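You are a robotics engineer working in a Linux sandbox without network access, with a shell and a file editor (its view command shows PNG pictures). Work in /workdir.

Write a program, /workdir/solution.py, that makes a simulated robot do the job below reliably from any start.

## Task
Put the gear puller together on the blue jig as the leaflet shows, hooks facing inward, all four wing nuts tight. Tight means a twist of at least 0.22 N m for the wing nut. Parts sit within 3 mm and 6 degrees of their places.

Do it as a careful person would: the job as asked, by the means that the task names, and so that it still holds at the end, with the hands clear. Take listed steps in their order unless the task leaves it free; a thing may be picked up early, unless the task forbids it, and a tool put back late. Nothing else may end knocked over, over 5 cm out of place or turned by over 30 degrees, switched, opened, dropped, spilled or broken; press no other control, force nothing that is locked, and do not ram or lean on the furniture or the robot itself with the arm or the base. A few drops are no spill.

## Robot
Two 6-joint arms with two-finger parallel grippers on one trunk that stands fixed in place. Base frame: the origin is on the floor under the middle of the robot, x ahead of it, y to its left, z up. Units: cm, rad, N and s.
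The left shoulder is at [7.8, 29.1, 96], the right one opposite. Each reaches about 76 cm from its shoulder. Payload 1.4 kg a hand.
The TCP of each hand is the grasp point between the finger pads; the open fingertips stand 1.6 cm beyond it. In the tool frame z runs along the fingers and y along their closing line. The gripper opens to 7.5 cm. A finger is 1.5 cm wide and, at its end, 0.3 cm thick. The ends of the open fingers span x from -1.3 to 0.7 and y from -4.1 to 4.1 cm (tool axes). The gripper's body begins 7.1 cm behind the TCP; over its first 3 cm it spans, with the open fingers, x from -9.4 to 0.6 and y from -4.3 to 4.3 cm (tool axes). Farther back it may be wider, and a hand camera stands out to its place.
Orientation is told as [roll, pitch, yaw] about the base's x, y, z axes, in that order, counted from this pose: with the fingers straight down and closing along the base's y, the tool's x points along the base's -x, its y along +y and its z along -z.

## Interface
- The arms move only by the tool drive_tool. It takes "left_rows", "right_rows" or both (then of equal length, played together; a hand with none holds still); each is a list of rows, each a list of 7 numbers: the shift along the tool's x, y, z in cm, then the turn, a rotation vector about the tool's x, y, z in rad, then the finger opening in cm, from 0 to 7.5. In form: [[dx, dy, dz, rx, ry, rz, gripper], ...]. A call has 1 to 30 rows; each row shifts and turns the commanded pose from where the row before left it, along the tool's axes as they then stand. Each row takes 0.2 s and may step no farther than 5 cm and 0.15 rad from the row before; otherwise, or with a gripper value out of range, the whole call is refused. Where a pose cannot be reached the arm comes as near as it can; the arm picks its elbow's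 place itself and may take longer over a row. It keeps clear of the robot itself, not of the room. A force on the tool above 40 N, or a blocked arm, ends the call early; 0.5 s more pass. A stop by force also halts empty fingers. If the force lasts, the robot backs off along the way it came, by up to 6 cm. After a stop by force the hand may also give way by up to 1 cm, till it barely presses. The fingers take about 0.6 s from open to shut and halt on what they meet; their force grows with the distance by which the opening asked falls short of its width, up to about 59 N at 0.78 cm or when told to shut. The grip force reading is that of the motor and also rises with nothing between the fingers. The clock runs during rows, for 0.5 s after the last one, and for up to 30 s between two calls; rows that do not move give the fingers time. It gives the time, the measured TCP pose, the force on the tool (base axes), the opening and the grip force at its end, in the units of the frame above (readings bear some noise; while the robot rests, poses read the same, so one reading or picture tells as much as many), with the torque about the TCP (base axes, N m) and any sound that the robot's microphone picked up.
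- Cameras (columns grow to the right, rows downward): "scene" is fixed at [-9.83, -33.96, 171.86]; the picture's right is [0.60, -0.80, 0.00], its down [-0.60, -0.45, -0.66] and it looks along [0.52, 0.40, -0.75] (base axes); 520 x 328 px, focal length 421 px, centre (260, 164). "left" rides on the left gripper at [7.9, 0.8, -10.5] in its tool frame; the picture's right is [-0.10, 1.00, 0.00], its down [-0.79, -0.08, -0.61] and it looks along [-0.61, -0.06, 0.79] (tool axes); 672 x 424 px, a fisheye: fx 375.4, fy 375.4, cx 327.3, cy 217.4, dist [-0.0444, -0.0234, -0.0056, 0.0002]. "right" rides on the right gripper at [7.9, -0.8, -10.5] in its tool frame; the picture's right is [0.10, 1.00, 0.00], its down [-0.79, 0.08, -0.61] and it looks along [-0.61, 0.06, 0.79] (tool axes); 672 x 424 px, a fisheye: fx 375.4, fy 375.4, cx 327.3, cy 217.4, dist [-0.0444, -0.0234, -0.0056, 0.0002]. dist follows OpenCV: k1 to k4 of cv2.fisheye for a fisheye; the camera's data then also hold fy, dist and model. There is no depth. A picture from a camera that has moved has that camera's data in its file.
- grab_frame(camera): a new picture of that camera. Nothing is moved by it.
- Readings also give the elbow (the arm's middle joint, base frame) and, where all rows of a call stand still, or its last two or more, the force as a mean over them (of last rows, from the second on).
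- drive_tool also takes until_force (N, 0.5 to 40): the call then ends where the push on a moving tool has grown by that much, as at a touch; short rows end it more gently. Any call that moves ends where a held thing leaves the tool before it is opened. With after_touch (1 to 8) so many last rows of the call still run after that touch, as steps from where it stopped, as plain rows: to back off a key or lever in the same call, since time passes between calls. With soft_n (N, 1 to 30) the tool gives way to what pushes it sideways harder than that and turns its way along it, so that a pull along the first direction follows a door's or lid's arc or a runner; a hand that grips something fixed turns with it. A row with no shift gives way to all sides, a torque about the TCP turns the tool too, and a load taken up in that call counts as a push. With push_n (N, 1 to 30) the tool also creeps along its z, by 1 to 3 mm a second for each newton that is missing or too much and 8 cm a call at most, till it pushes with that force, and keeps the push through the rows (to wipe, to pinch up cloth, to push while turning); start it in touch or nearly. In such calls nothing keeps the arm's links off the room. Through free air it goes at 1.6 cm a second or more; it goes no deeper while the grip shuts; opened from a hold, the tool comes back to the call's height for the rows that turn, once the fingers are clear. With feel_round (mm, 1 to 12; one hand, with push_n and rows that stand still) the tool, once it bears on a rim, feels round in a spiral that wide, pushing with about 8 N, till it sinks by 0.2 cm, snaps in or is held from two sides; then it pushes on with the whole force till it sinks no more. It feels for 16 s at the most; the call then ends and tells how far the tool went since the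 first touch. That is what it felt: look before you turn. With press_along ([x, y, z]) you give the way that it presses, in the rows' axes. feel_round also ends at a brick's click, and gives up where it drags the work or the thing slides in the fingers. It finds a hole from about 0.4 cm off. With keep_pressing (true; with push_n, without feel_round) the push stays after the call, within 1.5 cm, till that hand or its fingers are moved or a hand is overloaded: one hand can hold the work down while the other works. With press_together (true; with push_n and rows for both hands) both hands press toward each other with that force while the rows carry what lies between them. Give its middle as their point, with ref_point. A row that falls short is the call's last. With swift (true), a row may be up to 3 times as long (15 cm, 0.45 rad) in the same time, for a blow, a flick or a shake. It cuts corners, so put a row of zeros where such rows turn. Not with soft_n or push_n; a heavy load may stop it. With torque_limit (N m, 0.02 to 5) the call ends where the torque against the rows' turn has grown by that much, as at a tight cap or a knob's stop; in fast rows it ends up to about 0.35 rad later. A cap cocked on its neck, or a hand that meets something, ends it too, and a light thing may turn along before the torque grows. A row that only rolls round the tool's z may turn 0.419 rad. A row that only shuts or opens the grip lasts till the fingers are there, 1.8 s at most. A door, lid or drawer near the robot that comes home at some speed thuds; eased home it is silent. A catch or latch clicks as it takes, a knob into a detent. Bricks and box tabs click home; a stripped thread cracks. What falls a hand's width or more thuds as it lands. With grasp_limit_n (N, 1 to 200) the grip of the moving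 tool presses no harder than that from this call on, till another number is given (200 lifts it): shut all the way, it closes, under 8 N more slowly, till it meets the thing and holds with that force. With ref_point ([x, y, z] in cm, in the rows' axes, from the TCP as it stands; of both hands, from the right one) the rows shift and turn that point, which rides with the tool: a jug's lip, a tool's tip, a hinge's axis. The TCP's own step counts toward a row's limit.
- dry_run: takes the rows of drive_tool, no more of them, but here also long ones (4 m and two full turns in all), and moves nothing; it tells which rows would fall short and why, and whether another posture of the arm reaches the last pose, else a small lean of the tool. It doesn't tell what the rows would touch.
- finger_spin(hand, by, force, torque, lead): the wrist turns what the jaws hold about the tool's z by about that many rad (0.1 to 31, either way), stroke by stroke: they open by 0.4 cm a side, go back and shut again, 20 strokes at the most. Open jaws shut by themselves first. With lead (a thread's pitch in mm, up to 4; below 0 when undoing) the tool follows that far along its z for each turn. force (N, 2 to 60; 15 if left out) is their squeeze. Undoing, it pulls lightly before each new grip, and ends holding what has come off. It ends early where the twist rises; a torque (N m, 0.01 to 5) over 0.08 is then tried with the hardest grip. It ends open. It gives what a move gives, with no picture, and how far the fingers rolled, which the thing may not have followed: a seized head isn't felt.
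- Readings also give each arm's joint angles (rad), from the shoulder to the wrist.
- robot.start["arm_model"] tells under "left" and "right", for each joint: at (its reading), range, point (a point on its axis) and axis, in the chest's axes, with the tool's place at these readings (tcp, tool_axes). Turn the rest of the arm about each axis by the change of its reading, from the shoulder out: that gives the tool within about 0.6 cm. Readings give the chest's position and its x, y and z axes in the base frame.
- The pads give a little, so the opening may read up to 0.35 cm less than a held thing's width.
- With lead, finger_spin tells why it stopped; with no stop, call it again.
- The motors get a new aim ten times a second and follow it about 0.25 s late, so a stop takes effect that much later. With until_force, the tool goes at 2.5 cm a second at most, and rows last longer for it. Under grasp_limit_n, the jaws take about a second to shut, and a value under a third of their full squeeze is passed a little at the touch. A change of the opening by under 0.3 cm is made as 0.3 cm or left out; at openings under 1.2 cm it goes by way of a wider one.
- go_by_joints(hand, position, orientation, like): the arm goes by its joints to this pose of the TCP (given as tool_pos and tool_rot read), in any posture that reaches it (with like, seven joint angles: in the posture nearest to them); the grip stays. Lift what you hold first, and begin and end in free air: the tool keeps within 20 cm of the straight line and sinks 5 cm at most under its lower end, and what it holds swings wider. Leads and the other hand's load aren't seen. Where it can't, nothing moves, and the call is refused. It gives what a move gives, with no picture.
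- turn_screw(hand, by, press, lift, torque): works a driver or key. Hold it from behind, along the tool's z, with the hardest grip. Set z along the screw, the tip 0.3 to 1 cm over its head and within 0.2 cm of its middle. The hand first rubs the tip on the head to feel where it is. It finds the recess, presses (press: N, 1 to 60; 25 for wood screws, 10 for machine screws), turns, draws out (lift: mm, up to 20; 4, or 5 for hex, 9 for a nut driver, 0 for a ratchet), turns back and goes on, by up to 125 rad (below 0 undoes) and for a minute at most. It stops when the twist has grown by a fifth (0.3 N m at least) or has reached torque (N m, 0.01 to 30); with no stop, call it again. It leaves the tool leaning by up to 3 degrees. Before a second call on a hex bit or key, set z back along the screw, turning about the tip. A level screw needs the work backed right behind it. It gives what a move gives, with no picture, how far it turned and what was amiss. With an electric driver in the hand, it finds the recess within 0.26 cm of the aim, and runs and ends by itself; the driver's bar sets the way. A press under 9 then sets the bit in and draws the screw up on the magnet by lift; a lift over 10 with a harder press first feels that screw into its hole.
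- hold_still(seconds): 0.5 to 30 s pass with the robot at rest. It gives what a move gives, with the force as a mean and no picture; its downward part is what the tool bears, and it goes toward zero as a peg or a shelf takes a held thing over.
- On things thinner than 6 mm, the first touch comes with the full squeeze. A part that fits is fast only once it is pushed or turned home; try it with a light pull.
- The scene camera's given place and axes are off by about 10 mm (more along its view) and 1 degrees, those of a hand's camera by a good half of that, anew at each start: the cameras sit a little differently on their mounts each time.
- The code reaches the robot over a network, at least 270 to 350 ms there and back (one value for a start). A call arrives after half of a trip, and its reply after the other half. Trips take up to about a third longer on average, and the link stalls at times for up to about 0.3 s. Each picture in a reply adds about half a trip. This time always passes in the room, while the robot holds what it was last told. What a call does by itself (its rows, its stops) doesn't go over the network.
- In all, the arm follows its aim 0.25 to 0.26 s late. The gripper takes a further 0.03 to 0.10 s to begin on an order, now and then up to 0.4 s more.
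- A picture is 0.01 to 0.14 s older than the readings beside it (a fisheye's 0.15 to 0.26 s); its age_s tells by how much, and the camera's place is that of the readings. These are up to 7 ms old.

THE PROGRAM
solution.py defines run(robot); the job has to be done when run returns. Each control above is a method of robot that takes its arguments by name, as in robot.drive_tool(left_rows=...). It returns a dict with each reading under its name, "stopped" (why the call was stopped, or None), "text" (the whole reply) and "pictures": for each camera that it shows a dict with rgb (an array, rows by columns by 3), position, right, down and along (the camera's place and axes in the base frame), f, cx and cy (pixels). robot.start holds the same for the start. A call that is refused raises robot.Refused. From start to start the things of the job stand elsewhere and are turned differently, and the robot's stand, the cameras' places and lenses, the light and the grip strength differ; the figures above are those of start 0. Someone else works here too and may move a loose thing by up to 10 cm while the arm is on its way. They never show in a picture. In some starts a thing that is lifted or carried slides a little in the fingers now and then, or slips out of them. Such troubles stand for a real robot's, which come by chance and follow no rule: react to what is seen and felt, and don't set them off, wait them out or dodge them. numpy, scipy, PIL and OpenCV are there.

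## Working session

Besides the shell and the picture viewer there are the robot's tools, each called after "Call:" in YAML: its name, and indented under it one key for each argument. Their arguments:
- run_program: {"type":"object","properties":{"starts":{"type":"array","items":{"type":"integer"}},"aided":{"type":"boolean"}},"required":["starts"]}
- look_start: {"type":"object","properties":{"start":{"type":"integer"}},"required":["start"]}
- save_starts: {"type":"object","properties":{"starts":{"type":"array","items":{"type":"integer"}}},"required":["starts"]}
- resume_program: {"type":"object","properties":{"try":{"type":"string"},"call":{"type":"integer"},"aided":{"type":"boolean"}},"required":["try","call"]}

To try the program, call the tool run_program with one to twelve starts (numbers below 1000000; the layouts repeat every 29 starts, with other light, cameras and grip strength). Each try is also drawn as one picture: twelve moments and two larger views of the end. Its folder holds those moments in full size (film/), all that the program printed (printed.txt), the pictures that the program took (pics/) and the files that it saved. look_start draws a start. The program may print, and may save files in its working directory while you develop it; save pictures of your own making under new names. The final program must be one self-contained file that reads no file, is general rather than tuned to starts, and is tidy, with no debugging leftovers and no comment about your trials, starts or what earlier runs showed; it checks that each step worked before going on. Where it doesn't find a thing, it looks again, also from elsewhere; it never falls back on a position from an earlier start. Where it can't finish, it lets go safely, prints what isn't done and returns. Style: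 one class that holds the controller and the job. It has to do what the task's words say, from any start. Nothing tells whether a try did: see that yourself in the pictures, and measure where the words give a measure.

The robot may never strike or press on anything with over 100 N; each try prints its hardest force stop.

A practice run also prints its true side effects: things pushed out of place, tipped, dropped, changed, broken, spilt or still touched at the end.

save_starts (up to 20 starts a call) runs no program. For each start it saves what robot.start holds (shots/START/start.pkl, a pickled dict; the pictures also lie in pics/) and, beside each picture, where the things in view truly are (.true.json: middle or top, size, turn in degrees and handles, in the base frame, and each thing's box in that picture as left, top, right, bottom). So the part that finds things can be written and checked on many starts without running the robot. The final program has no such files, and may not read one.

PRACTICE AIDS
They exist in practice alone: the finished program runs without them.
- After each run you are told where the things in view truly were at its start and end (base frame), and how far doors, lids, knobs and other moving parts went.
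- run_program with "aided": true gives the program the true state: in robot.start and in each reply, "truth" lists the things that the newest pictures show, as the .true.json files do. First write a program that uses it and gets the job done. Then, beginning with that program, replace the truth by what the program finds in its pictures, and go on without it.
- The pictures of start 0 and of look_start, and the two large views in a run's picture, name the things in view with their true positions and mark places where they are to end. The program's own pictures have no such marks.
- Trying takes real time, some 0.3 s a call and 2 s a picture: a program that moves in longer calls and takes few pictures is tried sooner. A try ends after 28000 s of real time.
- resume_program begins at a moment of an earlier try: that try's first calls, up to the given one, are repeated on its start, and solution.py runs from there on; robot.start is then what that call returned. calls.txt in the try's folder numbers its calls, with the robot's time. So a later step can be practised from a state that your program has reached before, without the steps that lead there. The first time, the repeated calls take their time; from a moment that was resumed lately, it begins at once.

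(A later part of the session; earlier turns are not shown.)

```bash
cd /workdir; cat src/a_geom.py src/b_shapes.py src/c_arm.py
```

```text
"""Assembles the gear puller on its jig.  Lengths are in cm, angles in rad."""
from functools import cache, reduce
from itertools import compress, product, takewhile
from types import SimpleNamespace

import cv2
import numpy as np
from scipy import ndimage
from scipy.spatial import cKDTree
from scipy.spatial.transform import Rotation

X, Y, Z = np.eye(3)


class Item(SimpleNamespace):
    """A plain record."""
    __eq__, __ne__, __hash__ = object.__eq__, object.__ne__, object.__hash__


# ---------------------------------------------------------------- frames

def turn(vector):
    """Rotation matrix of a rotation vector."""
    return cv2.Rodrigues(np.asarray(vector, float))[0]


def rotvec(matrix):
    return Rotation.from_matrix(matrix).as_rotvec()


def frame(place=(0, 0, 0), axes=np.eye(3)):
    pose = np.eye(4)
    pose[:3, :3], pose[:3, 3] = axes, place
    return pose


def level(x, y, z, yaw=0.0):
    return frame((x, y, z), turn(Z * yaw))


def inverse(pose):
    return frame(-pose[:3, :3].T @ pose[:3, 3], pose[:3, :3].T)


def carry(pose, points):
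    """Points given in a frame, in the axes that the frame is given in; for many frames, the points of each."""
    if pose.ndim > 2:
        return points @ np.swapaxes(pose[..., :3, :3], -1, -2) + pose[..., None, :3, 3]
    return np.asarray(points, float) @ pose[:3, :3].T + pose[:3, 3]


def nudge(step):
    return frame(step[:3], turn(step[3:]))


def gap(start, end):
    """Shift and turn that lead from one pose to another, in the first one's axes."""
    relative = inverse(start) @ end
    return np.r_[relative[:3, 3], rotvec(relative[:3, :3])]


def heading(pose):
    return np.arctan2(pose[1, 0], pose[0, 0])


def wrap(angle, period=2 * np.pi):
    return (angle + period / 2) % period - period / 2


def unit(vectors):
    return vectors / (np.linalg.norm(vectors, axis=-1, keepdims=True) + 1e-12)


# ---------------------------------------------------------------- solids

def ring(radius, x=0.0, y=0.0, corners=28, start=0.0):
    angles = start + np.arange(corners) * 2 * np.pi / corners
    return np.c_[x + radius * np.cos(angles), y + radius * np.sin(angles)]


def hexagon(across_flats, x=0.0, y=0.0):
    """A hexagon with two of its flats facing along x."""
    return ring(across_flats / np.sqrt(3), x, y, 6, np.pi / 6)


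def rounded(length, width, radius=0.0, x=0.0, y=0.0):
    """A rectangle with round corners."""
    points = []
    for k, (sx, sy) in enumerate([(1, 1), (-1, 1), (-1, -1), (1, -1)]):
        for a in (k + np.linspace(0, 1, 7 if radius else 1)) * np.pi / 2:
            point = (x + sx * (length / 2 - radius) + radius * np.cos(a),
                     y + sy * (width / 2 - radius) + radius * np.sin(a))
            if not points or np.hypot(*np.subtract(point, points[-1])) > 1e-6:
                points.append(point)
    return np.array(points[:-1] if np.allclose(points[0], points[-1]) else points)


def prism(outline, low, high, holes=(), pose=np.eye(4), step=0.2, foot=True, top=True, taper=1.0):
    """An extruded outline: points along its edges, each with the two faces that meet there."""
    edges = []
    corners = carry(pose, np.vstack([np.c_[outline, np.full(len(outline), low)], np.c_[outline * taper, np.full(len(outline), high)]]))
    for loop, outward, scale in [(outline, 1, taper)] + [(hole, -1, 1.0) for hole in holes]:
        under = np.c_[loop, np.full(len(loop), low)]
        over = np.c_[np.multiply(loop, scale), np.full(len(loop), high)]
        along, rising = np.roll(under, -1, 0) - under, over - under
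        walls = unit(np.cross(along, rising)) * np.sign(np.cross(under, along)[:, 2].sum()) * outward
        for corner, side, up, wall, before in zip(under, along, rising, walls, np.roll(walls, 1, 0)):
            edges.append((corner + up, side * scale, wall, Z, top))
            edges.append((corner, side, wall, -Z, foot))
            edges.append((corner, up, wall, before, wall @ before < 0.75))
    rows = []
    for start, side, one, other, sharp in edges:
        length = np.linalg.norm(side)
        count = max(1, round(length / step))
        for t in (np.arange(count) + 0.5) / count:
            rows.append(np.r_[carry(pose, start + t * side), pose[:3, :3] @ side / length,
                              pose[:3, :3] @ one, pose[:3, :3] @ other, sharp, length / count])
    outline = np.multiply(outline, min(taper, 1))
    corner, far = outline.min(0), outline.max(0)
    inside = np.zeros(np.ceil((far - corner)[::-1] * 25).astype(int) + 1, np.uint8)
    cv2.fillPoly(inside, [np.round((np.asarray(loop) - corner) * 25).astype(np.int32) for loop in [outline, *holes]], 1)
    inside = cv2.erode(inside, np.ones((3, 3), np.uint8), borderValue=0)
    cells = (np.argwhere(inside[::7, ::7])[:, ::-1] * 7 / 25 + corner)[:400 if inside.size < 60000 else 0]
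    faces = carry(pose, np.c_[np.tile(cells, (2, 1)), np.repeat([low, high], len(cells))])
    return Item(edges=np.array(rows), faces=faces, corners=corners, into=inverse(pose), inside=inside.astype(bool),
                low=np.r_[corner, low + 0.03], high=np.r_[far, high - 0.03])


def thin(points, spacing):
    return points[np.unique(np.floor(points / spacing + 0.37), axis=0, return_index=True)[1]]


def solid(*prisms):
    edges = np.vstack([part.edges for part in prisms])
    balls = [(*part.corners.mean(0), np.linalg.norm(part.corners - part.corners.mean(0), axis=1).max()) for part in prisms]
    return Item(prisms=prisms, balls=np.array(balls), points=edges[:, :3], along=edges[:, 3:6], one=edges[:, 6:9], other=edges[:, 9:12],
                sharp=edges[:, 12] > 0, length=edges[:, 13], radius=np.linalg.norm(edges[:, :3], axis=1).max(),
                cloud=thin(np.vstack([edges[:, :3], *[part.faces for part in prisms]]), 0.15))


def hidden(points, eye, things):
    """Which points lie behind or inside one of the things, given as (solid, pose)."""
    covered = np.zeros(len(points), bool)
    if not len(points):
        return covered
    middle = points.mean(0)
    sight, size = unit(eye - middle), np.linalg.norm(points - middle, axis=1).max()
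    for shape, pose in things:
        apart = np.linalg.norm(np.cross(carry(pose, shape.balls[:, :3]) - middle, sight), axis=1)
        back = inverse(pose)
        for part in compress(shape.prisms, apart < shape.balls[:, 3] + size):
            into = part.into @ back
            start = carry(into, points)
            way = carry(into, eye) - start
            way[np.abs(way) < 1e-9] = 1e-9
            a, b = (part.low - start) / way, (part.high - start) / way
            enter, leave = np.maximum(np.minimum(a, b).max(1), 0), np.minimum(np.maximum(a, b).min(1), 1)
            k = np.flatnonzero((enter < leave) & ~covered)
            if len(k):
                t = enter[k, None] + (leave - enter)[k, None] * np.linspace(0.02, 0.98, 8)
                cell = np.round((start[k, None, :2] + t[..., None] * way[k, None, :2] - part.low[:2]) * 25).astype(int)
                covered[k] = part.inside[cell[..., 1], cell[..., 0]].any(1)
    return covered


# ---------------------------------------------------------------- pictures

def project(lens, points):
    """Pixels of points given in the camera's axes."""
    x, y, z = np.moveaxis(points, -1, 0)
    r = np.hypot(x, y) + 1e-9
    angle = np.minimum(np.arctan2(r, z), 1.35)
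    scale = lens.f * angle * np.polyval([*lens.dist[::-1], 1], angle ** 2) / r
    return np.stack([lens.cx + scale * x, lens.cy + scale * y], -1)


def rays(lens, pixels):
    """Unit directions, in the camera's axes, of pixels."""
    flat = (np.asarray(pixels, float) - (lens.cx, lens.cy)) / lens.f
    r = np.linalg.norm(flat, axis=-1, keepdims=True) + 1e-9
    angles = np.linspace(0, 1.35, 400)
    angle = np.interp(r, angles * np.polyval(np.r_[lens.dist[::-1], 1], angles ** 2), angles)
    return np.concatenate([flat / r * np.sin(angle), np.cos(angle)], -1)


def pixels_of(view, points):
    return project(view.lens, carry(inverse(view.pose), points))


def ground(view, pixels, height):
    """Where the rays of pixels meet a level plane."""
    way = rays(view.lens, pixels) @ view.pose[:3, :3].T
    return view.pose[:3, 3] + way * ((height - view.pose[2, 3]) / np.minimum(way[..., 2:], -1e-3))


def sample(image, pixels, mode=cv2.INTER_LINEAR):
    """Values of an image at any array of pixels; zero outside it."""
    flat = pixels.reshape(-1, 2).astype(np.float32)
    padded = np.zeros((-(-max(len(flat), 1) // 1024) * 1024, 2), np.float32)
    padded[:len(flat)] = flat
    values = cv2.remap(image, padded.reshape(-1, 1024, 2), None, mode)
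    return values.reshape(-1, *image.shape[2:])[:len(flat)].reshape(pixels.shape[:-1] + image.shape[2:])


def make_view(picture, pose):
    """A picture with its lens, its pose and the layers that edges are sought in."""
    lens = Item(f=picture['f'], cx=picture['cx'], cy=picture['cy'], dist=np.array(picture['dist']))
    rgb = cv2.GaussianBlur(picture['rgb'].astype(np.float32), (0, 0), 0.7)
    red, green, blue = np.moveaxis(rgb, -1, 0)
    grey = rgb.mean(2)
    layers = np.dstack([grey, cv2.GaussianBlur(red - blue, (0, 0), 0.6), cv2.GaussianBlur(green - (red + blue) / 2, (0, 0), 0.6)])
    usable = np.zeros(grey.shape, np.uint8)
    usable[4:-4, 4:-4] = 1
    rows, columns = np.indices(grey.shape)
    usable[np.hypot(columns - lens.cx, rows - lens.cy) > 0.93 * lens.f] = 0
    return Item(lens=lens, pose=pose, rgb=rgb, layers=layers, usable=usable)


def outline(view, shape, pose, others=()):
    """Which of a shape's edge points show in a view."""
    eye = view.pose[:3, 3]
    sight = carry(inverse(pose), eye) - shape.points
    one, other = np.sum(sight * shape.one, 1) > 0, np.sum(sight * shape.other, 1) > 0
    k = np.flatnonzero((one != other) | (one & shape.sharp))
    k = k[sample(view.usable, pixels_of(view, carry(pose, shape.points[k])), cv2.INTER_NEAREST) > 0]
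    return k[~hidden(carry(pose, shape.points[k]), eye, [(shape, pose), *others])]


def paint(mask, view, corners, value, border=0):
    """Paints the picture of a convex body, widened by a border of pixels."""
    corners = np.vstack([corners, (corners[:, None] + corners[::len(corners) // 9 + 1]).reshape(-1, 3) / 2])
    hull = cv2.convexHull(np.round(pixels_of(view, corners)).astype(np.int32))
    cv2.fillPoly(mask, [hull], value)
    cv2.polylines(mask, [hull], True, value, 2 * border + 1)


def across(view, points, along):
    """Pixels of edge points, the normals there, and how many pixels a cm of edge covers."""
    at = pixels_of(view, points)
    tangent = (pixels_of(view, points + 0.01 * along) - at) * 100
    scale = np.linalg.norm(tangent, axis=-1)
    return at, np.stack([tangent[..., 1], -tangent[..., 0]], -1) / (scale[..., None] + 1e-9), scale


def contrast(view, at, normals, offsets):
    """Edge strength, from 0 to 1, at offsets along the normals."""
    places = at[..., None, :] + normals[..., None, :] * offsets[:, None]
    ahead, behind = (sample(view.layers, places + side * normals[..., None, :]) for side in (0.8, -0.8))
    change = np.linalg.norm(ahead - behind, axis=-1)
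    return change / (change + 5 + 0.05 * (ahead[..., 0] + behind[..., 0])), change


def edge_offsets(view, points, along, reach):
    """Seeks the picture's edge across each edge point: pixels, normals, pixels per cm, offsets and strengths."""
    at, normals, scale = across(view, points, along)
    offsets = np.arange(-reach - 0.5, reach + 0.6, 0.5)
    strength, change = contrast(view, at, normals, offsets)
    peaks = (change[:, 1:-1] >= change[:, :-2]) & (change[:, 1:-1] > change[:, 2:])
    merit = peaks * strength[:, 1:-1] * np.exp(-0.5 * (offsets[1:-1] / reach) ** 2)
    k, best = np.arange(len(at)), merit.argmax(1) + 1
    before, top, after = change[k, best - 1], change[k, best], change[k, best + 1]
    found = offsets[best] + 0.25 * np.clip((before - after) / np.minimum(before - 2 * top + after, -1e-6), -1, 1)
    return at, normals, scale, found, (merit.max(1) > 0) * strength[k, best]


def settle(views, shape, pose, pivot, spread, others=(), reaches=(6, 4, 3, 2.5, 2.5)):
    """Moves a shape about a pivot frame till its edges lie on those of the pictures.

    spread tells how far the start may be off along and about the pivot's axes.  Gives the pose,
    how uncertain it is, and the share of the edges that the pictures confirm.
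    """
    spread, offset, moved = np.maximum(spread, 1e-6), inverse(pivot) @ pose, pivot
    steps = [np.eye(4)] + [nudge(step) for step in np.eye(6) * 1e-3]
    for number, reach in enumerate(reaches):
        if number % 2 == 0:
            visible = [(view, k) for view in views if len(k := outline(view, shape, moved @ offset, others)) >= 8]
        if not visible:
            return Item(pose=pose, match=0.0)
        columns = []
        for view, k in visible:
            points = np.array([carry(moved @ step @ offset, shape.points[k]) for step in steps])
            at, normals, scale, found, strength = edge_offsets(view, points[0], shape.along[k] @ (moved @ offset)[:3, :3].T, reach)
            slope = np.sum((pixels_of(view, points[1:]) - at) * normals, 2).T * 1e3 * spread
            columns.append((slope, found, strength, shape.length[k] * scale))
        slope, found, strength, span = map(np.concatenate, zip(*columns))
        prior, step = gap(pivot, moved) / spread, np.zeros(6)
        for width in (reach, 0.5 * reach, 0.3 * reach):
            weight = strength ** 2 * np.minimum(span, 6) / 4 / (1 + ((found - slope @ step) / width) ** 2) ** 2 / len(visible) ** 0.5
            normal = (slope.T * weight) @ slope + np.eye(6)
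            step = np.linalg.solve(normal, (slope.T * weight) @ found - prior)
        moved = moved @ nudge(step * spread)
    confirmed = np.clip(strength * 2.5 - 0.4, 0, 1) * np.exp(-0.5 * (found - slope @ step) ** 2)
    return Item(pose=moved @ offset, match=float(confirmed @ span / span.sum()), doubt=np.linalg.inv(normal) * np.outer(spread, spread))


def slide(view, shape, pose, reach, others=(), count=1):
    """The shifts of a shape across the line of sight, up to reach pixels, that suit the picture best."""
    k = outline(view, shape, pose, others)
    if len(k) < 8:
        return []
    k = k[np.unique(np.linspace(0, len(k) - 1, 220).astype(int))]
    points = carry(pose, shape.points[k])
    at, normals, scale = across(view, points, shape.along[k] @ pose[:3, :3].T)
    span = np.minimum(shape.length[k] * scale, 6)
    middle = points.mean(0)
    sight = middle - view.pose[:3, 3]
    sideways = unit(np.cross(sight, view.pose[:3, 1]))
    ways = np.array([sideways, unit(np.cross(sight, sideways))]) * np.linalg.norm(sight) / view.lens.f
    flow = np.stack([pixels_of(view, points + way) - at for way in ways])
    steps = np.arange(-reach, reach + 0.1, 1.5)
    grid = np.stack(np.meshgrid(steps, steps, indexing='ij'), -1)
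    strength = contrast(view, at + np.einsum('abk,knc->abnc', grid, flow), normals, np.zeros(1))[0][..., 0]
< truncated lines 313-449 >
...(hexagon(1.69), 0, 0.6, step=0.15), prism(ring(0.5, corners=20), 0.6, 2.62, step=0.15),
                 prism(ring(0.5, corners=20), 2.62, 3.97, foot=False, step=0.15))


def nut_shape():
    wing = np.array([(0.95, 0.05), (2.12, 1.3), (2.15, 1.88), (1.9, 2.16), (1.52, 2.09), (0.77, 1.04)])
    return solid(prism(ring(0.94), 0, 1.0, [ring(0.53, corners=20)], step=0.15),
                 *[prism(wing * (side, 1), -0.175, 0.175, pose=UPRIGHT, step=0.15) for side in (1, -1)])


def jaw_shape():
    """A jaw from the middle of its hole: the shank runs along -y and the hook points along -x."""
    edge = [(-2.5, -12.9), (-2.56, -12.55), (-1.05, -12.45), (-0.71, -11.9), (-0.7, -3.15), (-1.3, 0.05), (-0.32, 3.47),
            (-0.08, 3.8), (0.22, 3.9), (0.63, 3.83), (0.97, 3.48), (1.29, 0.05), (1.06, -3.1), (1.05, -12.4), (0.63, -13.29),
            (-0.25, -13.59)]
    return solid(prism(np.array(edge), -0.58, 0.58, [ring(0.545)], step=0.25))


def yoke_shape():
    """The yoke from between its holes: the spindle's tip points along -y."""
    angles = np.linspace(-1.42, 1.42, 12)
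    ear = np.vstack([(1.5, -1.58), np.c_[4 + 1.195 * np.cos(angles), 1.195 * np.sin(angles)], (1.5, 1.58)])
    return solid(*[prism(ear * (side, 1), -0.55, 0.55, [ring(0.535, 4 * side)]) for side in (1, -1)],
                 prism(ring(1.695), -1.82, 1.82, pose=ALONG_Y, taper=0.875),
                 prism(ring(0.655, corners=16), -11.95, 5.25, pose=ALONG_Y, step=0.3),
                 prism(ring(0.0655, corners=16), -12.85, -11.95, pose=ALONG_Y, taper=10),
                 prism(hexagon(1.61), 5.25, 6.95, pose=ALONG_Y))


def spins(count):
    return [level(0, 0, 0, 2 * np.pi * k / count) for k in range(count)]


def pinches(centres, yaws, width, leans=(0,)):
    """Places to grip: a frame whose y is the closing line, the width there and how ill it suits."""
    return [Item(pose=level(*centre, np.radians(yaw)) @ frame(axes=turn(X * np.radians(lean))), width=width, cost=cost + abs(lean) / 8)
            for *centre, cost in centres for yaw in yaws for lean in leans]


# Of each kind of part: its shape, the ways that it rests, how far it may lean at rest, from what lean it falls upright,
# the turns that leave it alike, its mass in kg, its centre of mass, and where it is gripped and how far the fingers reach below that.
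KINDS = {
    'bolt': Item(shape=bolt_shape(), count=4, rests=[STANDING, turn(Y * 1.69)], sway=0.1, topple=0.37, alike=spins(6),
                 mass=0.033, middle=(0, 0, 1.6), depths=(0.95, 0.48),
                 pinches=pinches([(0, 0, 2.5, 0), (0, 0, 3.2, 0.5)], range(0, 360, 15), 1.0) + pinches([(0, 0, 2, -8)], (90, 270), 4.1, (83, -83))),
    'link': Item(shape=solid(prism(rounded(9.4, 2.4, 1.2), 0, 0.5, [ring(0.53, 3.5), ring(0.53, -3.5)])),
                 count=4, rests=[STANDING], sway=0.08, topple=0, alike=spins(2), mass=0.08, middle=(0, 0, 0.25), depths=(0.45, 0.21),
                 pinches=pinches([(0, 0, 0.25, 0), (0.7, 0, 0.25, 0.6), (-0.7, 0, 0.25, 0.6)], (0, 180), 2.4)),
    'washer': Item(shape=solid(prism(ring(1.1), 0, 0.22, [ring(0.56)], step=0.15)),
                   count=4, rests=[STANDING], sway=0.1, topple=0, alike=spins(24), mass=0.005, middle=(0, 0, 0.1), depths=(0.5, 0.28, 0.08),
                   pinches=pinches([(0, 0, 0.11, 0)], range(0, 360, 15), 2.2)),
    'nut': Item(shape=nut_shape(), count=4, rests=[STANDING, turn(X * 2.13)], sway=0.2, topple=0.77, alike=spins(2),
                mass=0.03, middle=(0, 0, 0.75), depths=(0.5, 0.3),
                pinches=pinches([(0, 0, 0.65, 0)], (0, 180), 1.88) + pinches([(0, 0, 0.65, 0.5)], (20, 160, 200, 340), 1.88)
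                + pinches([(0, 0, 0.65, 1.5)], (40, 140, 220, 320), 1.88) + pinches([(0, 0, 1.6, 2.5)], (90, 270), 4.28)
                + pinches([(1.7, 0, 1.7, 8), (-1.7, 0, 1.7, 8)], (0, 180), 0.35)),
    'jaw': Item(shape=jaw_shape(), count=2, rests=[STANDING, FLIP[:3, :3]], sway=0.1, topple=0, alike=spins(1),
                mass=0.28, middle=(0, -4.8, 0), depths=(0.46, 0.28),
                pinches=pinches([(0.17, y, 0, 0.4 * abs(y + 4.6)) for y in (-4.6, -3.7, -5.6, -6.6, -7.6)], (90, 270), 1.75)
                + pinches([(0, 0.05, 0, 9)], (90, 270), 2.59) + pinches([(0.16, 2, 0, 12)], (84, 264), 1.95)
                + pinches([(-1.85, -12.85, 0, 15)], (-6.6, 173.4), 0.85)),
    'yoke': Item(shape=yoke_shape(), count=1, rests=[STANDING], sway=0.3, topple=0, alike=[np.eye(4), FLIP],
                 mass=0.5, middle=(0, -1.2, 0), depths=(0.95, 0.55, 0.3),
                 pinches=pinches([(0, -3.5, 0, 0), (0, -4.5, 0, 1.5), (0, 3.3, 0, 3)], (90, 270), 1.31, range(-40, 41, 8))),
}


def seats():
    """The leaflet's steps in order, far side first: what goes where on the jig, and how far above that it first touches."""
    bars = [(np.add(one, other) / 2, np.arctan2(*np.subtract(one, other)[::-1])) for one, other in (POCKETS[:2], POCKETS[2:])]
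    steps = [('bolt', level(x, y, 0.56), 0.61) for x, y in POCKETS]
    steps += [('link', level(*middle, 1.19, yaw), 3.35) for middle, yaw in bars]
    steps += [('yoke', level(0, POCKETS[1][1], 2.3), 2.8)]
    steps += [('jaw', level(*POCKETS[0], 2.31), 2.8), ('jaw', level(*POCKETS[3], 2.31) @ FLIP, 2.8)]
    steps += [('link', level(*middle, 2.9, yaw), 1.65) for middle, yaw in bars]
    steps += [('washer', level(x, y, 3.4), 1.15) for x, y in POCKETS]
    steps += [('nut', level(x, y, 3.62), 0.92) for x, y in POCKETS]
    return [Item(kind=kind, pose=pose, drop=drop, part=None, tight=False) for kind, pose, drop in steps]


# ---------------------------------------------------------------- the hand

TIP, FRONT = 1.55, 0.58
FINGER = np.array([(-6.4, -10.5, 2.55), (-4.5, -9.7, 2.15), (-3.0, -5.0, 1.65), (-1.0, -2.45, 0.98), (TIP, -0.48, 0.33)])  # z, back, thickness
LENS = np.array([7.9, 0, -10.5])
DOWN = np.diag([-1.0, 1.0, -1.0])


def hand_gap(points, width, opening):
    """How far points, in the tool's axes, lie from the hand while its fingers move between two openings."""
    x, y, z = points[..., 0], np.abs(points[..., 1]), points[..., 2]
    back, thick = np.interp(z, FINGER[:, 0], FINGER[:, 1]), np.interp(z, FINGER[:, 0], FINGER[:, 2])
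    slant = np.where((z < -3) & (z > -4.5), 0.3, 0.7)
    fingers = reduce(np.maximum, [x - FRONT, (back - x) * slant, width / 2 - y, (y - opening / 2 - thick) * 0.95, z - TIP, -7 - z])
    body = reduce(np.maximum, [x - 1.0, -10.6 - x, y - np.maximum(5.2, opening / 2 + 2.6), z + 6.3, -11 - z])
    return np.minimum(np.minimum(fingers, body), np.linalg.norm(points - LENS, axis=-1) - 2.3)


def finger_corners(opening, side):
    """The four corners of each cross-section of a finger."""
    return np.array([[(x, side * (opening / 2 + y), z) for x in (FRONT, back) for y in (0, thick)] for z, back, thick in FINGER])


# Points on the hand and wrist: place, the radius to keep clear round it, and how it moves with the opening.
HAND = np.array([(*corner, 0.3 * (corner[2] < 0), side / 2) for side in (1, -1) for corner in finger_corners(0, side).reshape(-1, 3)]
                + [(*corner, 0.3, 0) for corner in product((1.0, -4.8, -10.6), (-5.2, 0, 5.2), (-6.3, -10.5))]
                + [(*LENS, 2.6, 0), (4, 0, -12, 1.8, 0)] + [(-4.4, 0, z, 4.8, 0) for z in (-13, -17, -21)])


def hand_points(tools, opening):
    return carry(tools, HAND[:, :3] + np.multiply.outer(opening, HAND[:, 4])[..., None] * Y)


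@cache
def grips_of(kind):
    """All ways to hold a kind of part: the tool's poses in the part's axes, the widths and the costs."""
    kind, found = KINDS[kind], []
    cloud, zs = thin(kind.shape.cloud, 0.25), np.linspace(-2, TIP, 143)
    pad = np.vstack([np.c_[np.interp(zs, FINGER[:, 0], FINGER[:, 1]), 0 * zs, zs], np.c_[0 * zs + FRONT, 0 * zs, zs],
                     np.linspace((FINGER[-1, 1], 0, TIP), (FRONT, 0, TIP), 40)])
    for rest, pinch, tilt, (rank, depth) in product(kind.rests, kind.pinches, np.radians(range(-45, 56, 5)), enumerate(kind.depths)):
        line, axes = pinch.pose[:3, 1], turn(-Y * tilt) @ DOWN
        if abs(rest[2] @ line) > (0.15 if kind.topple else 0.7):
            continue
        along = unit(np.cross(line, rest[2]))
        points = pad @ axes.T
        level_there = points[:, 2].min() + depth
        chord = points[points[:, 2] < level_there, 0]
        tool = frame(pinch.pose[:3, 3], np.c_[along, line, np.cross(along, line)]) @ frame((-(chord.min() + chord.max()) / 2, 0, -level_there), axes)
        if hand_gap(carry(inverse(tool), cloud), pinch.width + 0.35, pinch.width + 0.35).min() > -0.02:
            found.append((tool, pinch.width, pinch.cost + 0.8 * rank))
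    tools, widths, costs = map(np.array, zip(*found))
    return Item(tools=tools, widths=widths, costs=costs)


def over_ground(kind, axes):
    """Which grips keep the hand above the level ground that a part, turned so, rests on."""
    grips = grips_of(kind)
    tools = frame(-Z * (KINDS[kind].shape.cloud @ axes[2]).min(), axes) @ grips.tools
    return ((hand_points(tools, grips.widths + 1)[..., 2] - HAND[:, 3]).min(1) > 0) & (tools[:, 2, 2] < -0.55)


FINGER_SHAPE = solid(
    prism(np.vstack([FINGER[:, [2, 0]] + (0.04, 0.03), (-0.04, TIP + 0.03), (-0.04, -6.4)]), -0.5, FRONT + 0.04,
          pose=frame(axes=np.array([Y, Z, X]).T)),
    prism(np.vstack([FINGER[:, [1, 0]], (FRONT, TIP), (FRONT, -6.4)]), -0.35, 0.06, pose=UPRIGHT))


def likeness(kind, pose, other):
    """By how far two poses of a part differ, but for turns that leave it alike."""
    points = KINDS[kind].shape.cloud[::25]
    return min(np.linalg.norm(carry(pose @ alike, points) - carry(other, points), axis=1).max() for alike in KINDS[kind].alike)


# ---------------------------------------------------------------- the arms

JOINTS = [0, 1, 3, 4, 5, 6]
HOME = np.array([0, 0, 1, 1, 1, 0]) * np.pi / 2
PARKED = np.array([-0.8, 0.0, 1.7, 1.25, 1.57, 0])
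STRAIGHT = 0.24                                         # the elbow's reading with the arm stretched
FRICTION = np.array([8, 30, 20, 21, 22, 17]) * 1e-3     # by how much a link trails its aim
PLAY = np.array([2.7, 1.6, 0.6, 1.4, 2.7, 1.2]) * 1e-3  # by how much a link trails its motor
SCATTER = np.array([2.5, 5, 7, 4, 3.5, 3]) * 1e-3       # how uncertain a joint's small step is
STIFFNESS = np.array([80, 80, 80, 10, 10, 10.0])        # N m per rad
DOUBT = np.r_[[0.04] * 6, [0.5] * 3, [0.01] * 3, [0.2] * 3, [0.01] * 3]   # joint zeros, camera mount, arm's foot


def picture_pose(picture):
    u, _, v = np.linalg.svd(np.array([picture['right'], picture['down'], picture['along']]).T)
    return frame(picture['position'], u @ v)


def tool_frame(place, angles):
    return frame(place, Rotation.from_euler('xyz', angles).as_matrix() @ DOWN)


def adjoint(pose):
    """Carries a small shift and turn from a frame's own axes into those that it is given in."""
    axes = pose[:3, :3]
    return np.block([[axes, np.cross(pose[:3, 3], axes.T).T], [np.zeros((3, 3)), axes]])


def make_arm(name, start):
    """An arm's links as they stand with the upper arm up and the fingers down."""
    model = start['arm_model'][name]
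    chest = np.round(start['chest position'], 1)
    pose, points, axes = np.eye(4), [], []
    for joint, home in zip(JOINTS, HOME):
        point, axis = np.array(model['point'][joint]) + chest, unit(np.array(model['axis'][joint]))
        points.append(carry(pose, point))
        axes.append(pose[:3, :3] @ axis)
        pose = pose @ frame(point) @ frame(axes=turn(axis * (home - model['at'][joint]))) @ frame(-point)
    points, tcp = np.array(points), carry(pose, np.array(model['tcp']) + chest)
    wrist = np.array([points[3, 0], points[0, 1], points[4, 2]])
    steps = np.diff([points[0], points[1], points[2], points[3], wrist, tcp], axis=0) * (1, 0, 1)
    tool = tool_frame(start[name + '_tool_pos'], start[name + '_tool_rot'])
    return Item(name=name, foot=points[0], steps=steps, signs=np.round(np.sum(axes * np.array([Z, Y, Y, Y, X, Z]), 1)),
                limits=np.array(model['range'])[JOINTS], mount=inverse(tool) @ picture_pose(start['pictures'][name]),
                error=np.zeros(18), aim=None, grip=7.5, sag=np.array([0, -4, -5, 0, 0, 0]) * 1e-3, friction=FRICTION.copy(), held=None,
                white=None)


def forward(arm, joints, true=True):
    """The tool's pose at joint readings, truly or as the robot reckons it; with the joints' places and axes."""
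    pose = frame(arm.foot) @ nudge(arm.error[12:] * true)
    angles = (joints + arm.error[:6] * true - HOME) * arm.signs
    points, axes = [], []
    for axis, angle, sign, step in zip((Z, Y, Y, Y, X, Z), angles, arm.signs, [*arm.steps[:4], np.zeros(3), arm.steps[4]]):
        points.append(pose[:3, 3])
        axes.append(pose[:3, :3] @ axis * sign)
        spin = turn(axis * angle)
        pose = pose @ frame(spin @ step, spin)
    return pose @ frame(axes=DOWN), np.array(points), np.array(axes)


def tool_at(arm, joints):
    return forward(arm, joints)[0]


def jacobian(arm, joints, point=None):
    """How a point on the tool moves and the tool turns with each joint, in the base's axes."""
    pose, points, axes = forward(arm, joints)
    return np.vstack([np.cross(axes, (pose[:3, 3] if point is None else point) - points).T, axes.T])


def postures(arm, poses, margin):
    """The joint readings that put the tool truly at each of many poses; not a number where one is out of reach."""
    local = inverse(frame(arm.foot) @ nudge(arm.error[12:])) @ poses
    axes = local[..., :3, :3] * np.diag(DOWN)
    wrist = local[..., :3, 3] - axes @ arm.steps[4]
    yaw = np.arctan2(wrist[..., 1], wrist[..., 0])
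    flat = (axes[..., 0, :] + 1j * axes[..., 1, :]) * np.exp(-1j * yaw)[..., None]
    pitch = np.arctan2(flat[..., 2].real, axes[..., 2, 2])
    lean, roll = -np.arcsin(np.clip(flat[..., 2].imag, -1, 1)), np.arctan2(flat[..., 0].imag, flat[..., 1].imag)
    base, upper, lower, hand = arm.steps[:4, 2] + 1j * arm.steps[:4, 0]
    reach = wrist[..., 2] + 1j * np.hypot(wrist[..., 0], wrist[..., 1]) - hand * np.exp(1j * pitch) - base
    bend = np.arccos(np.clip((abs(reach) ** 2 - abs(upper) ** 2 - abs(lower) ** 2) / (2 * abs(upper * lower)), -1, 1))
    shoulder = np.angle(reach) - np.angle(abs(upper) + abs(lower) * np.exp(1j * bend)) - np.angle(upper)
    elbow = bend - np.angle(lower) + np.angle(upper)
    joints = np.stack([yaw, shoulder, elbow, pitch - shoulder - elbow, lean, roll], -1) * arm.signs + HOME - arm.error[:6]
    within = np.all((joints > arm.limits[:, 0] + margin) & (joints < arm.limits[:, 1] - margin), -1) & (bend > 0.14 + margin)
    return np.where(within[..., None], joints, np.nan)


def solve(arm, pose, margin=0.07):
    joints = postures(arm, pose, margin)
    return None if np.isnan(joints[0]) else joints


def hand_pose(place, yaw, tilt=0.0, lean=0.0):
    """A tool pose: tilt swings the fingers forward about their closing line, lean swings them to the left."""
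    return frame(place, turn(Z * yaw) @ turn(X * lean) @ turn(-Y * tilt) @ DOWN)
```

```bash
cd /workdir; cat src/d_ctl.py src/e_cal.py
```

```text
class Failed(Exception):
    """A step of the job can't be done."""


class Assembler:
    """The controller and the job."""

    def __init__(self, robot):
        self.robot, self.now = robot, robot.start
        self.arms = [make_arm(name, robot.start) for name in ('left', 'right')]
        self.jig = Item(kind='jig', shape=jig_shape(), pose=None)
        self.seats = seats()
        self.fixtures, self.parts, self.sightings, self.active = [self.jig], [], [], None
        self.stand = [(level(0, 0, TABLE - 10), np.array([200, 200, 10])), (level(0, 0, 70), np.array([15.5, 47, 8]))]
        self.stand += [(level(*arm.foot[:2], 86), np.array([5, 6, 12])) for arm in self.arms]
        self.boxes, self.leaflet, self.top, self.heights = self.stand, None, None, None

    # ------------------------------------------------------------ moving

    def joints(self, arm):
        """The joint readings, made finer with the reading of the tool's place."""
        coarse = np.array(self.now[arm.name + '_joint angles'])[JOINTS]
        slope = jacobian(arm, coarse)[:3]
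        off = self.now[arm.name + '_tool_pos'] - forward(arm, coarse, False)[0][:3, 3]
        return coarse + slope.T @ np.linalg.solve(slope @ slope.T + 1200 * np.eye(3), off)

    def stance(self, arm):
        """The joint readings less the play in the gears."""
        joints = self.joints(arm)
        return joints - PLAY * np.clip((arm.aim - joints) / (0.8 * FRICTION - 1.6 * PLAY), -1, 1)

    def tool(self, arm):
        return tool_at(arm, self.stance(arm))

    def opening(self, arm):
        return self.now[arm.name + '_opening']

    def anchor(self, arm):
        """Makes the commanded pose known by commanding the present one."""
        joints = np.array(self.now[arm.name + '_joint angles'])[JOINTS]
        pose = forward(arm, joints, False)[0]
        angles = Rotation.from_matrix(pose[:3, :3] @ DOWN).as_euler('xyz')
        try:
            self.now = self.robot.go_by_joints(hand=arm.name, position=pose[:3, 3].tolist(), orientation=angles.tolist(),
                                               like=np.insert(joints, 2, 0).tolist())
        except self.robot.Refused:
            pass
        arm.aim = joints

    def rows(self, arm, aims, grips, pace):
        """Rows that lead through joint aims, split where a step is too long, and the aim after each."""
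        rows, passed = [], []
        aim, pose = arm.aim, forward(arm, arm.aim, False)[0]
        for goal, grip in zip(aims, grips):
            count = 1
            while True:
                stops = [aim + (goal - aim) * k / count for k in range(1, count + 1)]
                poses = [pose] + [forward(arm, stop, False)[0] for stop in stops]
                steps = np.array([gap(a, b) for a, b in zip(poses, poses[1:])])
                size = max(np.linalg.norm(steps[:, :3], axis=1).max() / pace, np.linalg.norm(steps[:, 3:], axis=1).max() / 0.147)
                if size <= 1:
                    break
                count = max(count + 1, int(count * size))
            rows += [[*step.tolist(), float(grip)] for step in steps]
            passed += stops
            aim, pose = goal, poses[-1]
        return rows, passed

    def drive(self, arm, aims, grips=None, pace=4.9, **options):
        """Plays joint aims, a row or more for each.  Returns False where a limit on the torque ended it."""
        aims = np.clip(aims, arm.limits[:, 0] + 0.01, arm.limits[:, 1] - 0.01)
        rows, passed = self.rows(arm, aims, np.broadcast_to(arm.grip if grips is None else grips, len(aims)), pace)
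        for first in range(0, len(rows), 30):
            self.now = self.robot.drive_tool(**{arm.name + '_rows': rows[first:first + 30]}, **options)
            arm.aim, arm.grip = passed[first:first + 30][-1], rows[first:first + 30][-1][6]
            stopped = self.now['stopped'] or any('out of reach' in key for key in self.now)
            if stopped:
                self.anchor(arm)
            if arm.held is not None and abs(self.opening(arm) - arm.held.width) > 0.35:
                raise Failed(f'a {arm.held.kind} slipped')
            if stopped and 'torque_limit' in options:
                return False
            if stopped:
                raise Failed('the arm was stopped')
        return True

    def slack(self, arm, joints):
        """The aim that leaves the joints where they are, in the middle of their friction."""
        if arm.held is None:
            return joints + arm.sag
        middle = carry(tool_at(arm, joints) @ arm.held.grip, KINDS[arm.held.kind].middle)
        return joints + arm.sag + jacobian(arm, joints, middle)[2] * 0.0981 * KINDS[arm.held.kind].mass / STIFFNESS

    def friction(self, arm, joints):
        """By how much each joint trails its aim: the shoulder the more, the farther the arm reaches."""
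        tool, points, _ = forward(arm, joints)
        return arm.friction + np.eye(6)[1] * 5e-4 * (np.hypot(*((points[3] + tool[:3, 3]) / 2 - points[1])[:2]) - 40)

    def go(self, arm, stops, rest=1, learn=True, **options):
        """Pulls the joints through stances against their friction, and learns how far they trail."""
        stops, start = np.array(stops), self.stance(arm)
        ways = np.clip(np.diff(stops, axis=0, prepend=[start]) / 0.0015, -1, 1)
        aims = [self.slack(arm, stop) + self.friction(arm, stop) * way for stop, way in zip(stops, ways)]
        self.drive(arm, aims + aims[-1:] * rest, **options)
        stance = self.stance(arm)
        if learn and np.abs(stops[-1] - stance).max() < 0.025:
            moved = (np.abs(ways[-1]) > 0.99) & ((stance - start) * ways[-1] > 0.004)
            miss = np.clip(stops[-1] - stance, -0.012, 0.012) * moved
            arm.sag += (0, 0.2, 0.2, 0.15, 0.1, 0.05) * miss
            arm.friction += 0.08 * miss * ways[-1]

    def line(self, arm, *goals, pace=1.5, **options):
        """Moves the tool straight from pose to pose."""
        stops = []
        for start, goal in zip([self.tool(arm), *goals], goals):
            way = gap(start, goal)
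            count = int(max(np.linalg.norm(way[:3]) / pace, np.linalg.norm(way[3:]) / 0.14)) + 1
            stops += [solve(arm, start @ nudge(way * (k + 1) / count), 0.02) for k in range(count)]
        if stops[-1] is None:
            raise Failed('a pose is out of reach')
        self.go(arm, [stop for stop in stops if stop is not None], **options)

    def reach(self, arm, goal, point=(0, 0, 1), within=(0.1, 0.1, 0.15, 0.03, 0.03, 0.03), tries=5):
        """Closes in on a tool pose with the fewest, finest joints.  point is what has to be exact."""
        for attempt in range(tries + 1):
            stance = self.stance(arm)
            tool = tool_at(arm, stance)
            miss = np.r_[carry(goal, point) - carry(tool, point), rotvec(goal[:3, :3] @ tool[:3, :3].T)] / within
            if np.abs(miss).max() < 1 or attempt == tries:
                return np.abs(miss).max()
            slope = jacobian(arm, stance, carry(tool, point)) / np.array(within)[:, None]
            noise = np.sum((slope * SCATTER) ** 2, 0)
            options = []
            for used in np.array(list(product((0, 1), repeat=6)))[1:]:
                step = np.linalg.solve((slope * used).T @ (slope * used) + 30 * np.eye(6), (slope * used).T @ miss)
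                options.append((np.sum((slope @ step - miss) ** 2) + noise @ used, step))
            self.go(arm, [stance + min(options, key=lambda option: option[0])[1]])

    def set_grip(self, arm, opening, force=200):
        self.drive(arm, [self.slack(arm, self.stance(arm))] * 3, [arm.grip, opening, opening], grasp_limit_n=force)

    # ------------------------------------------------------------ keeping clear

    def surroundings(self, without=()):
        """The points of all things that stand about."""
        held = [arm.held for arm in self.arms]
        return np.vstack([np.zeros(3)] + [carry(thing.pose, thing.shape.cloud) for thing in self.fixtures + self.parts
                                          if thing.pose is not None and thing not in without and thing not in held])

    def box_gap(self, points, radii=0):
        """How far sets of points are from the big surfaces."""
        gaps = []
        for pose, half in self.boxes:
            over = np.abs(carry(inverse(pose), points)) - half
            gaps.append((np.linalg.norm(np.maximum(over, 0), axis=-1) + np.minimum(over.max(-1), 0) - radii).min(-1))
        return np.min(gaps, 0)

    def clearance(self, tool, cloud, width, opening):
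        """How far the hand is from everything else."""
        points = hand_points(tool, opening)
        near = cloud[(cloud[:, 2] > np.min(points[:, 2] - HAND[:, 3]) - 3) & (np.abs(cloud[:, :2] - tool[:2, 3]).max(1) < 17)]
        return hand_gap(carry(inverse(tool), near), width, opening).min(initial=min(self.box_gap(points, HAND[:, 3]), 3))

    def headroom(self, arm, joints, cloud, tree, opening):
        """How far the hand and its load are from everything else."""
        tool = tool_at(arm, joints)
        room = self.clearance(tool, cloud, min(opening, arm.grip), max(opening, self.opening(arm)))
        if arm.held is not None:
            load = carry(tool @ arm.held.grip, thin(arm.held.shape.cloud, 1.0))
            room = min(room, tree.query(load, distance_upper_bound=3)[0].min(), self.box_gap(load))
        return room

    def travel(self, arm, goal, opening=None, rest=1):
        """Goes to joints by the simplest way that keeps clear of everything."""
        if goal is None:
            raise Failed('a pose is out of reach')
        if self.active is not arm:
            self.park(self.active)
            self.active = arm
        opening = arm.grip if opening is None else opening
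        start, cloud = self.stance(arm), self.surroundings()
        tree, up = cKDTree(cloud), np.array([0, -0.12, 0, 0, 0, 0])
        ends = [min(self.headroom(arm, joints, cloud, tree, opening) - 0.1, 2.5) for joints in (start, goal)]
        tucked = [np.array([joints[0], 0.25, 1.6, 1.15, 1.57, joints[5]]) for joints in (start, goal)]
        best = None
        for via in ([], [start + up], [goal + up], [start + up, goal + up], [start + up, tucked[0], goal + up],
                    [start + up, tucked[1], goal + up], [start + up, *tucked, goal + up], [*tucked]):
            stops, path = [start, *via, goal], []
            for a, b in zip(stops, stops[1:]):
                count = int(np.abs(b - a) @ (50, 50, 30, 20, 20, 12) / 3) + 1
                path += [a + (b - a) * (k + 1) / count for k in range(count)]
            run = np.cumsum(np.linalg.norm(np.diff([tool_at(arm, q)[:3, 3] for q in [start, *path]], axis=0), axis=1))
            wanted = np.minimum(np.minimum(ends[0] + 0.25 * run, ends[1] + 0.25 * (run[-1] - run)), 2.5)
            lack = max(need - self.headroom(arm, q, cloud, tree, opening) for q, need in zip(path, wanted))
            if best is None or lack < best[0] - 0.2:
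                best = lack, stops[1:]
            if lack <= 0:
                break
        stops = []
        for before, stop in zip([start, *best[1]], best[1]):
            stops += [before + (stop - before) * 0.03, stop - (stop - before) * 0.08, stop]
        self.go(arm, stops, rest, grips=opening)

    def park(self, arm):
        if arm is not None:
            self.travel(arm, PARKED)
            self.active = None

    # ------------------------------------------------------------ seeing

    def camera(self, arm, joints):
        return tool_at(arm, joints) @ arm.mount @ nudge(arm.error[6:12])

    def look(self, arm):
        picture = self.robot.grab_frame(camera=arm.name)['pictures'][arm.name]
        return self.view_of(arm, picture, self.stance(arm), self.opening(arm))

    def view_of(self, arm, picture, joints, opening):
        """A hand camera's picture, with the hand and its load masked out."""
        view = make_view(picture, self.camera(arm, joints))
        view.arm, view.joints, view.opening, view.tool = arm, joints, opening, tool_at(arm, joints)
        view.fingers = [(FINGER_SHAPE, view.tool @ frame(Y * side * opening / 2, np.diag([1, side, 1]))) for side in (1, -1)]
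        view.whole = view.usable.copy()
        blocks = [np.array(list(product((0.6, -4), (-5.6, 5.6), (-6.5, -9))))]
        for side in (1, -1):
            corners = finger_corners(opening, side)
            blocks += [corners[k:k + 2].reshape(-1, 3) for k in range(len(corners) - 1)]
        for block in blocks:
            paint(view.usable, view, carry(view.tool, block), 0, 3)
        if arm.white is None:
            black = np.median(view.rgb[cv2.erode(view.whole - view.usable, disc(14)) > 0], axis=0) + 2
            arm.white = black.mean() / black
        view.rgb *= arm.white
        return view

    # ------------------------------------------------------------ calibrating

    def calibrate(self, move_jig):
        """Fits the joints' zeros, the cameras' mounts and the arms' feet to all sightings of the jig."""
        scale = np.r_[DOUBT, DOUBT, np.array([5, 5, 0.5]) * (1 if move_jig else 1e-6)]
        for _ in range(3):
            normal, pull = np.eye(39), -np.r_[self.arms[0].error, self.arms[1].error, 0, 0, 0] / scale
            for sighting in self.sightings:
                arm = sighting.arm
                first = 18 * (arm is self.arms[1])
                mount = arm.mount @ nudge(arm.error[6:12])
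                slope = np.zeros((6, 39))
                if sighting.joints is None:
                    miss = gap(np.eye(4), sighting.camera @ inverse(mount))
                else:
                    tool = tool_at(arm, sighting.joints)
                    miss = gap(tool, self.jig.pose @ sighting.camera @ inverse(mount))
                    slope[:, first:first + 6] = np.kron(np.eye(2), tool[:3, :3].T) @ jacobian(arm, sighting.joints)
                    slope[:, first + 12:first + 18] = adjoint(inverse(tool) @ frame(arm.foot))
                    slope[:, 36:] = -adjoint(inverse(tool) @ self.jig.pose)[:, [0, 1, 5]]
                slope[:, first + 6:first + 12] = adjoint(mount)
                slope *= scale
                weight = np.linalg.inv(sighting.doubt)
                weight /= 1 + miss @ weight @ miss / 40
                normal += slope.T @ weight @ slope
                pull += slope.T @ weight @ miss
            step = np.linalg.solve(normal, pull) * scale
            self.arms[0].error += step[:18]
            self.arms[1].error += step[18:36]
            self.jig.pose = self.jig.pose @ level(step[36], step[37], 0, step[38])

    def jig_fit(self, view, doubt):
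        """Where the jig appears in a view, when its pose is uncertain by about doubt cm; None if it isn't seen."""
        shape, others = self.jig.shape, self.others(view, self.jig)
        starts = [self.jig.pose] if len(outline(view, shape, self.jig.pose, others)) >= 150 else []
        if doubt > 1:
            starts.append(best_patch(floor_plan([view], PLATE, jig_colour), JIG_SIZE, PLATE)[0])
        rough, fits = doubt > 0.35, []
        for start in starts:
            for shift in slide(view, shape, start, min(24 * doubt, 40), others, 3) if rough else [np.eye(4)]:
                fits.append(settle([view], shape, shift @ start, shift @ view.tool, np.repeat([1, 0.05], 3) * min(doubt, 1),
                                   others, (10, 8, 6, 4, 3, 2.5, 2.5) if rough else (6, 4, 3, 2.5, 2.5)))
        best = max(fits, key=lambda fit: fit.match, default=None)
        return best if best and best.match > 0.55 else None

    def sight_jig(self, view, doubt, move_jig=False):
        """Uses a view of the jig to calibrate."""
        fit = self.jig_fit(view, doubt)
        if fit:
            self.sightings.append(Item(arm=view.arm, joints=view.joints, camera=inverse(fit.pose) @ view.pose,
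                                       doubt=fit.doubt + np.diag(np.repeat([0.06, 0.002], 3) ** 2)))
            self.calibrate(move_jig)
        return fit

    def sharpen(self, views):
        """Calibrates with whatever these views show of the jig, and brings their poses up to date."""
        for view in views:
            view.pose, view.tool = self.camera(view.arm, view.joints), tool_at(view.arm, view.joints)
            if not any(sighting.joints is view.joints for sighting in self.sightings):
                self.sight_jig(view, 0.3, True)
        for view in views:
            view.pose, view.tool = self.camera(view.arm, view.joints), tool_at(view.arm, view.joints)

    def others(self, view, thing):
        """The shapes and poses of what may hide a thing in a view."""
        return [(other.shape, view.tool @ other.grip if other is view.arm.held else other.pose)
                for other in self.fixtures + self.parts if other is not thing and other.pose is not None]

    def viewpoints(self, arm, target, distances, yaws, tilts):
        """Joints from which the camera looks at a point, in clear air."""
        cloud, radial = self.surroundings(), np.arctan2(*(target - arm.foot)[1::-1])
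        for distance, yaw, tilt in product(distances, yaws, tilts):
            pose = hand_pose((0, 0, 0), radial + yaw, tilt)
            pose[:3, 3] = target - pose[:3, :3] @ (LENS + distance * np.array([-0.33, 0, 0.944]))
            joints = solve(arm, pose, 0.12)
            if joints is not None and pose[2, 3] > 84 and self.clearance(pose, cloud, 0, 7.5) > 2.2:
                yield joints

    def find_jig(self):
        """Looks over the table from above with every camera till the blue plate shows."""
        for arm in self.arms:
            self.anchor(arm)
            self.active = arm
            self.park(arm)
        views = []
        for yaws in ((0.75, 0.25), (1.0, 0.5, 0, -0.4)):
            for arm, yaw in product(self.arms, yaws):
                self.travel(arm, np.array([yaw, -0.13, 1.7, 1.27, 1.57, 0]), 7.5)
                views.append(self.look(arm))
            self.jig.pose, share = best_patch(floor_plan(views, PLATE, jig_colour), JIG_SIZE, PLATE)
            if share > 0.5:
                return views
        raise Failed('the jig was not found')

    def learn_arm(self, arm, count=8):
        """Looks at the jig from stances as unlike each other as can be."""
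        options = [joints for spot in ((0, 0, 0), (-6, 5, 0), (5, 3, 0), (-5, -6, 0), (4, -6, 0))
                   for joints in self.viewpoints(arm, carry(self.jig.pose, spot), (22, 30), np.linspace(-1.5, 1.5, 7), (-0.3, 0, 0.3, 0.6))]
        for joints in list(options[::3]):
            options += [joints + (0, 0, 0, 0, lean, 0) - (lean * 0.45 * arm.signs[0] * arm.signs[4], 0.04, 0, 0, 0, 0) for lean in (-0.3, 0.3)]
        cloud = self.surroundings()
        options = np.array([joints for joints in options if self.clearance(tool_at(arm, joints), cloud, 0, 7.5) > 2.2])
        chosen = [options[np.abs(options - options.mean(0)).sum(1).argmin()]]
        while len(chosen) < count:
            apart = np.linalg.norm((options[:, None] - chosen) * (1.5, 1, 1, 1, 2, 0.7), axis=2).min(1)
            chosen.append(options[apart.argmax()])
        seen = 0
        while chosen:
            here = self.joints(arm) if seen else chosen[0]
            self.travel(arm, chosen.pop(np.abs(np.array(chosen) - here).max(1).argmin()), 7.5)
            seen += bool(self.sight_jig(self.look(arm), (3, 2, 1.5, 1)[min(seen, 3)], True))
        if seen < count / 2:
            raise Failed('the jig is not where it seemed to be')
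```

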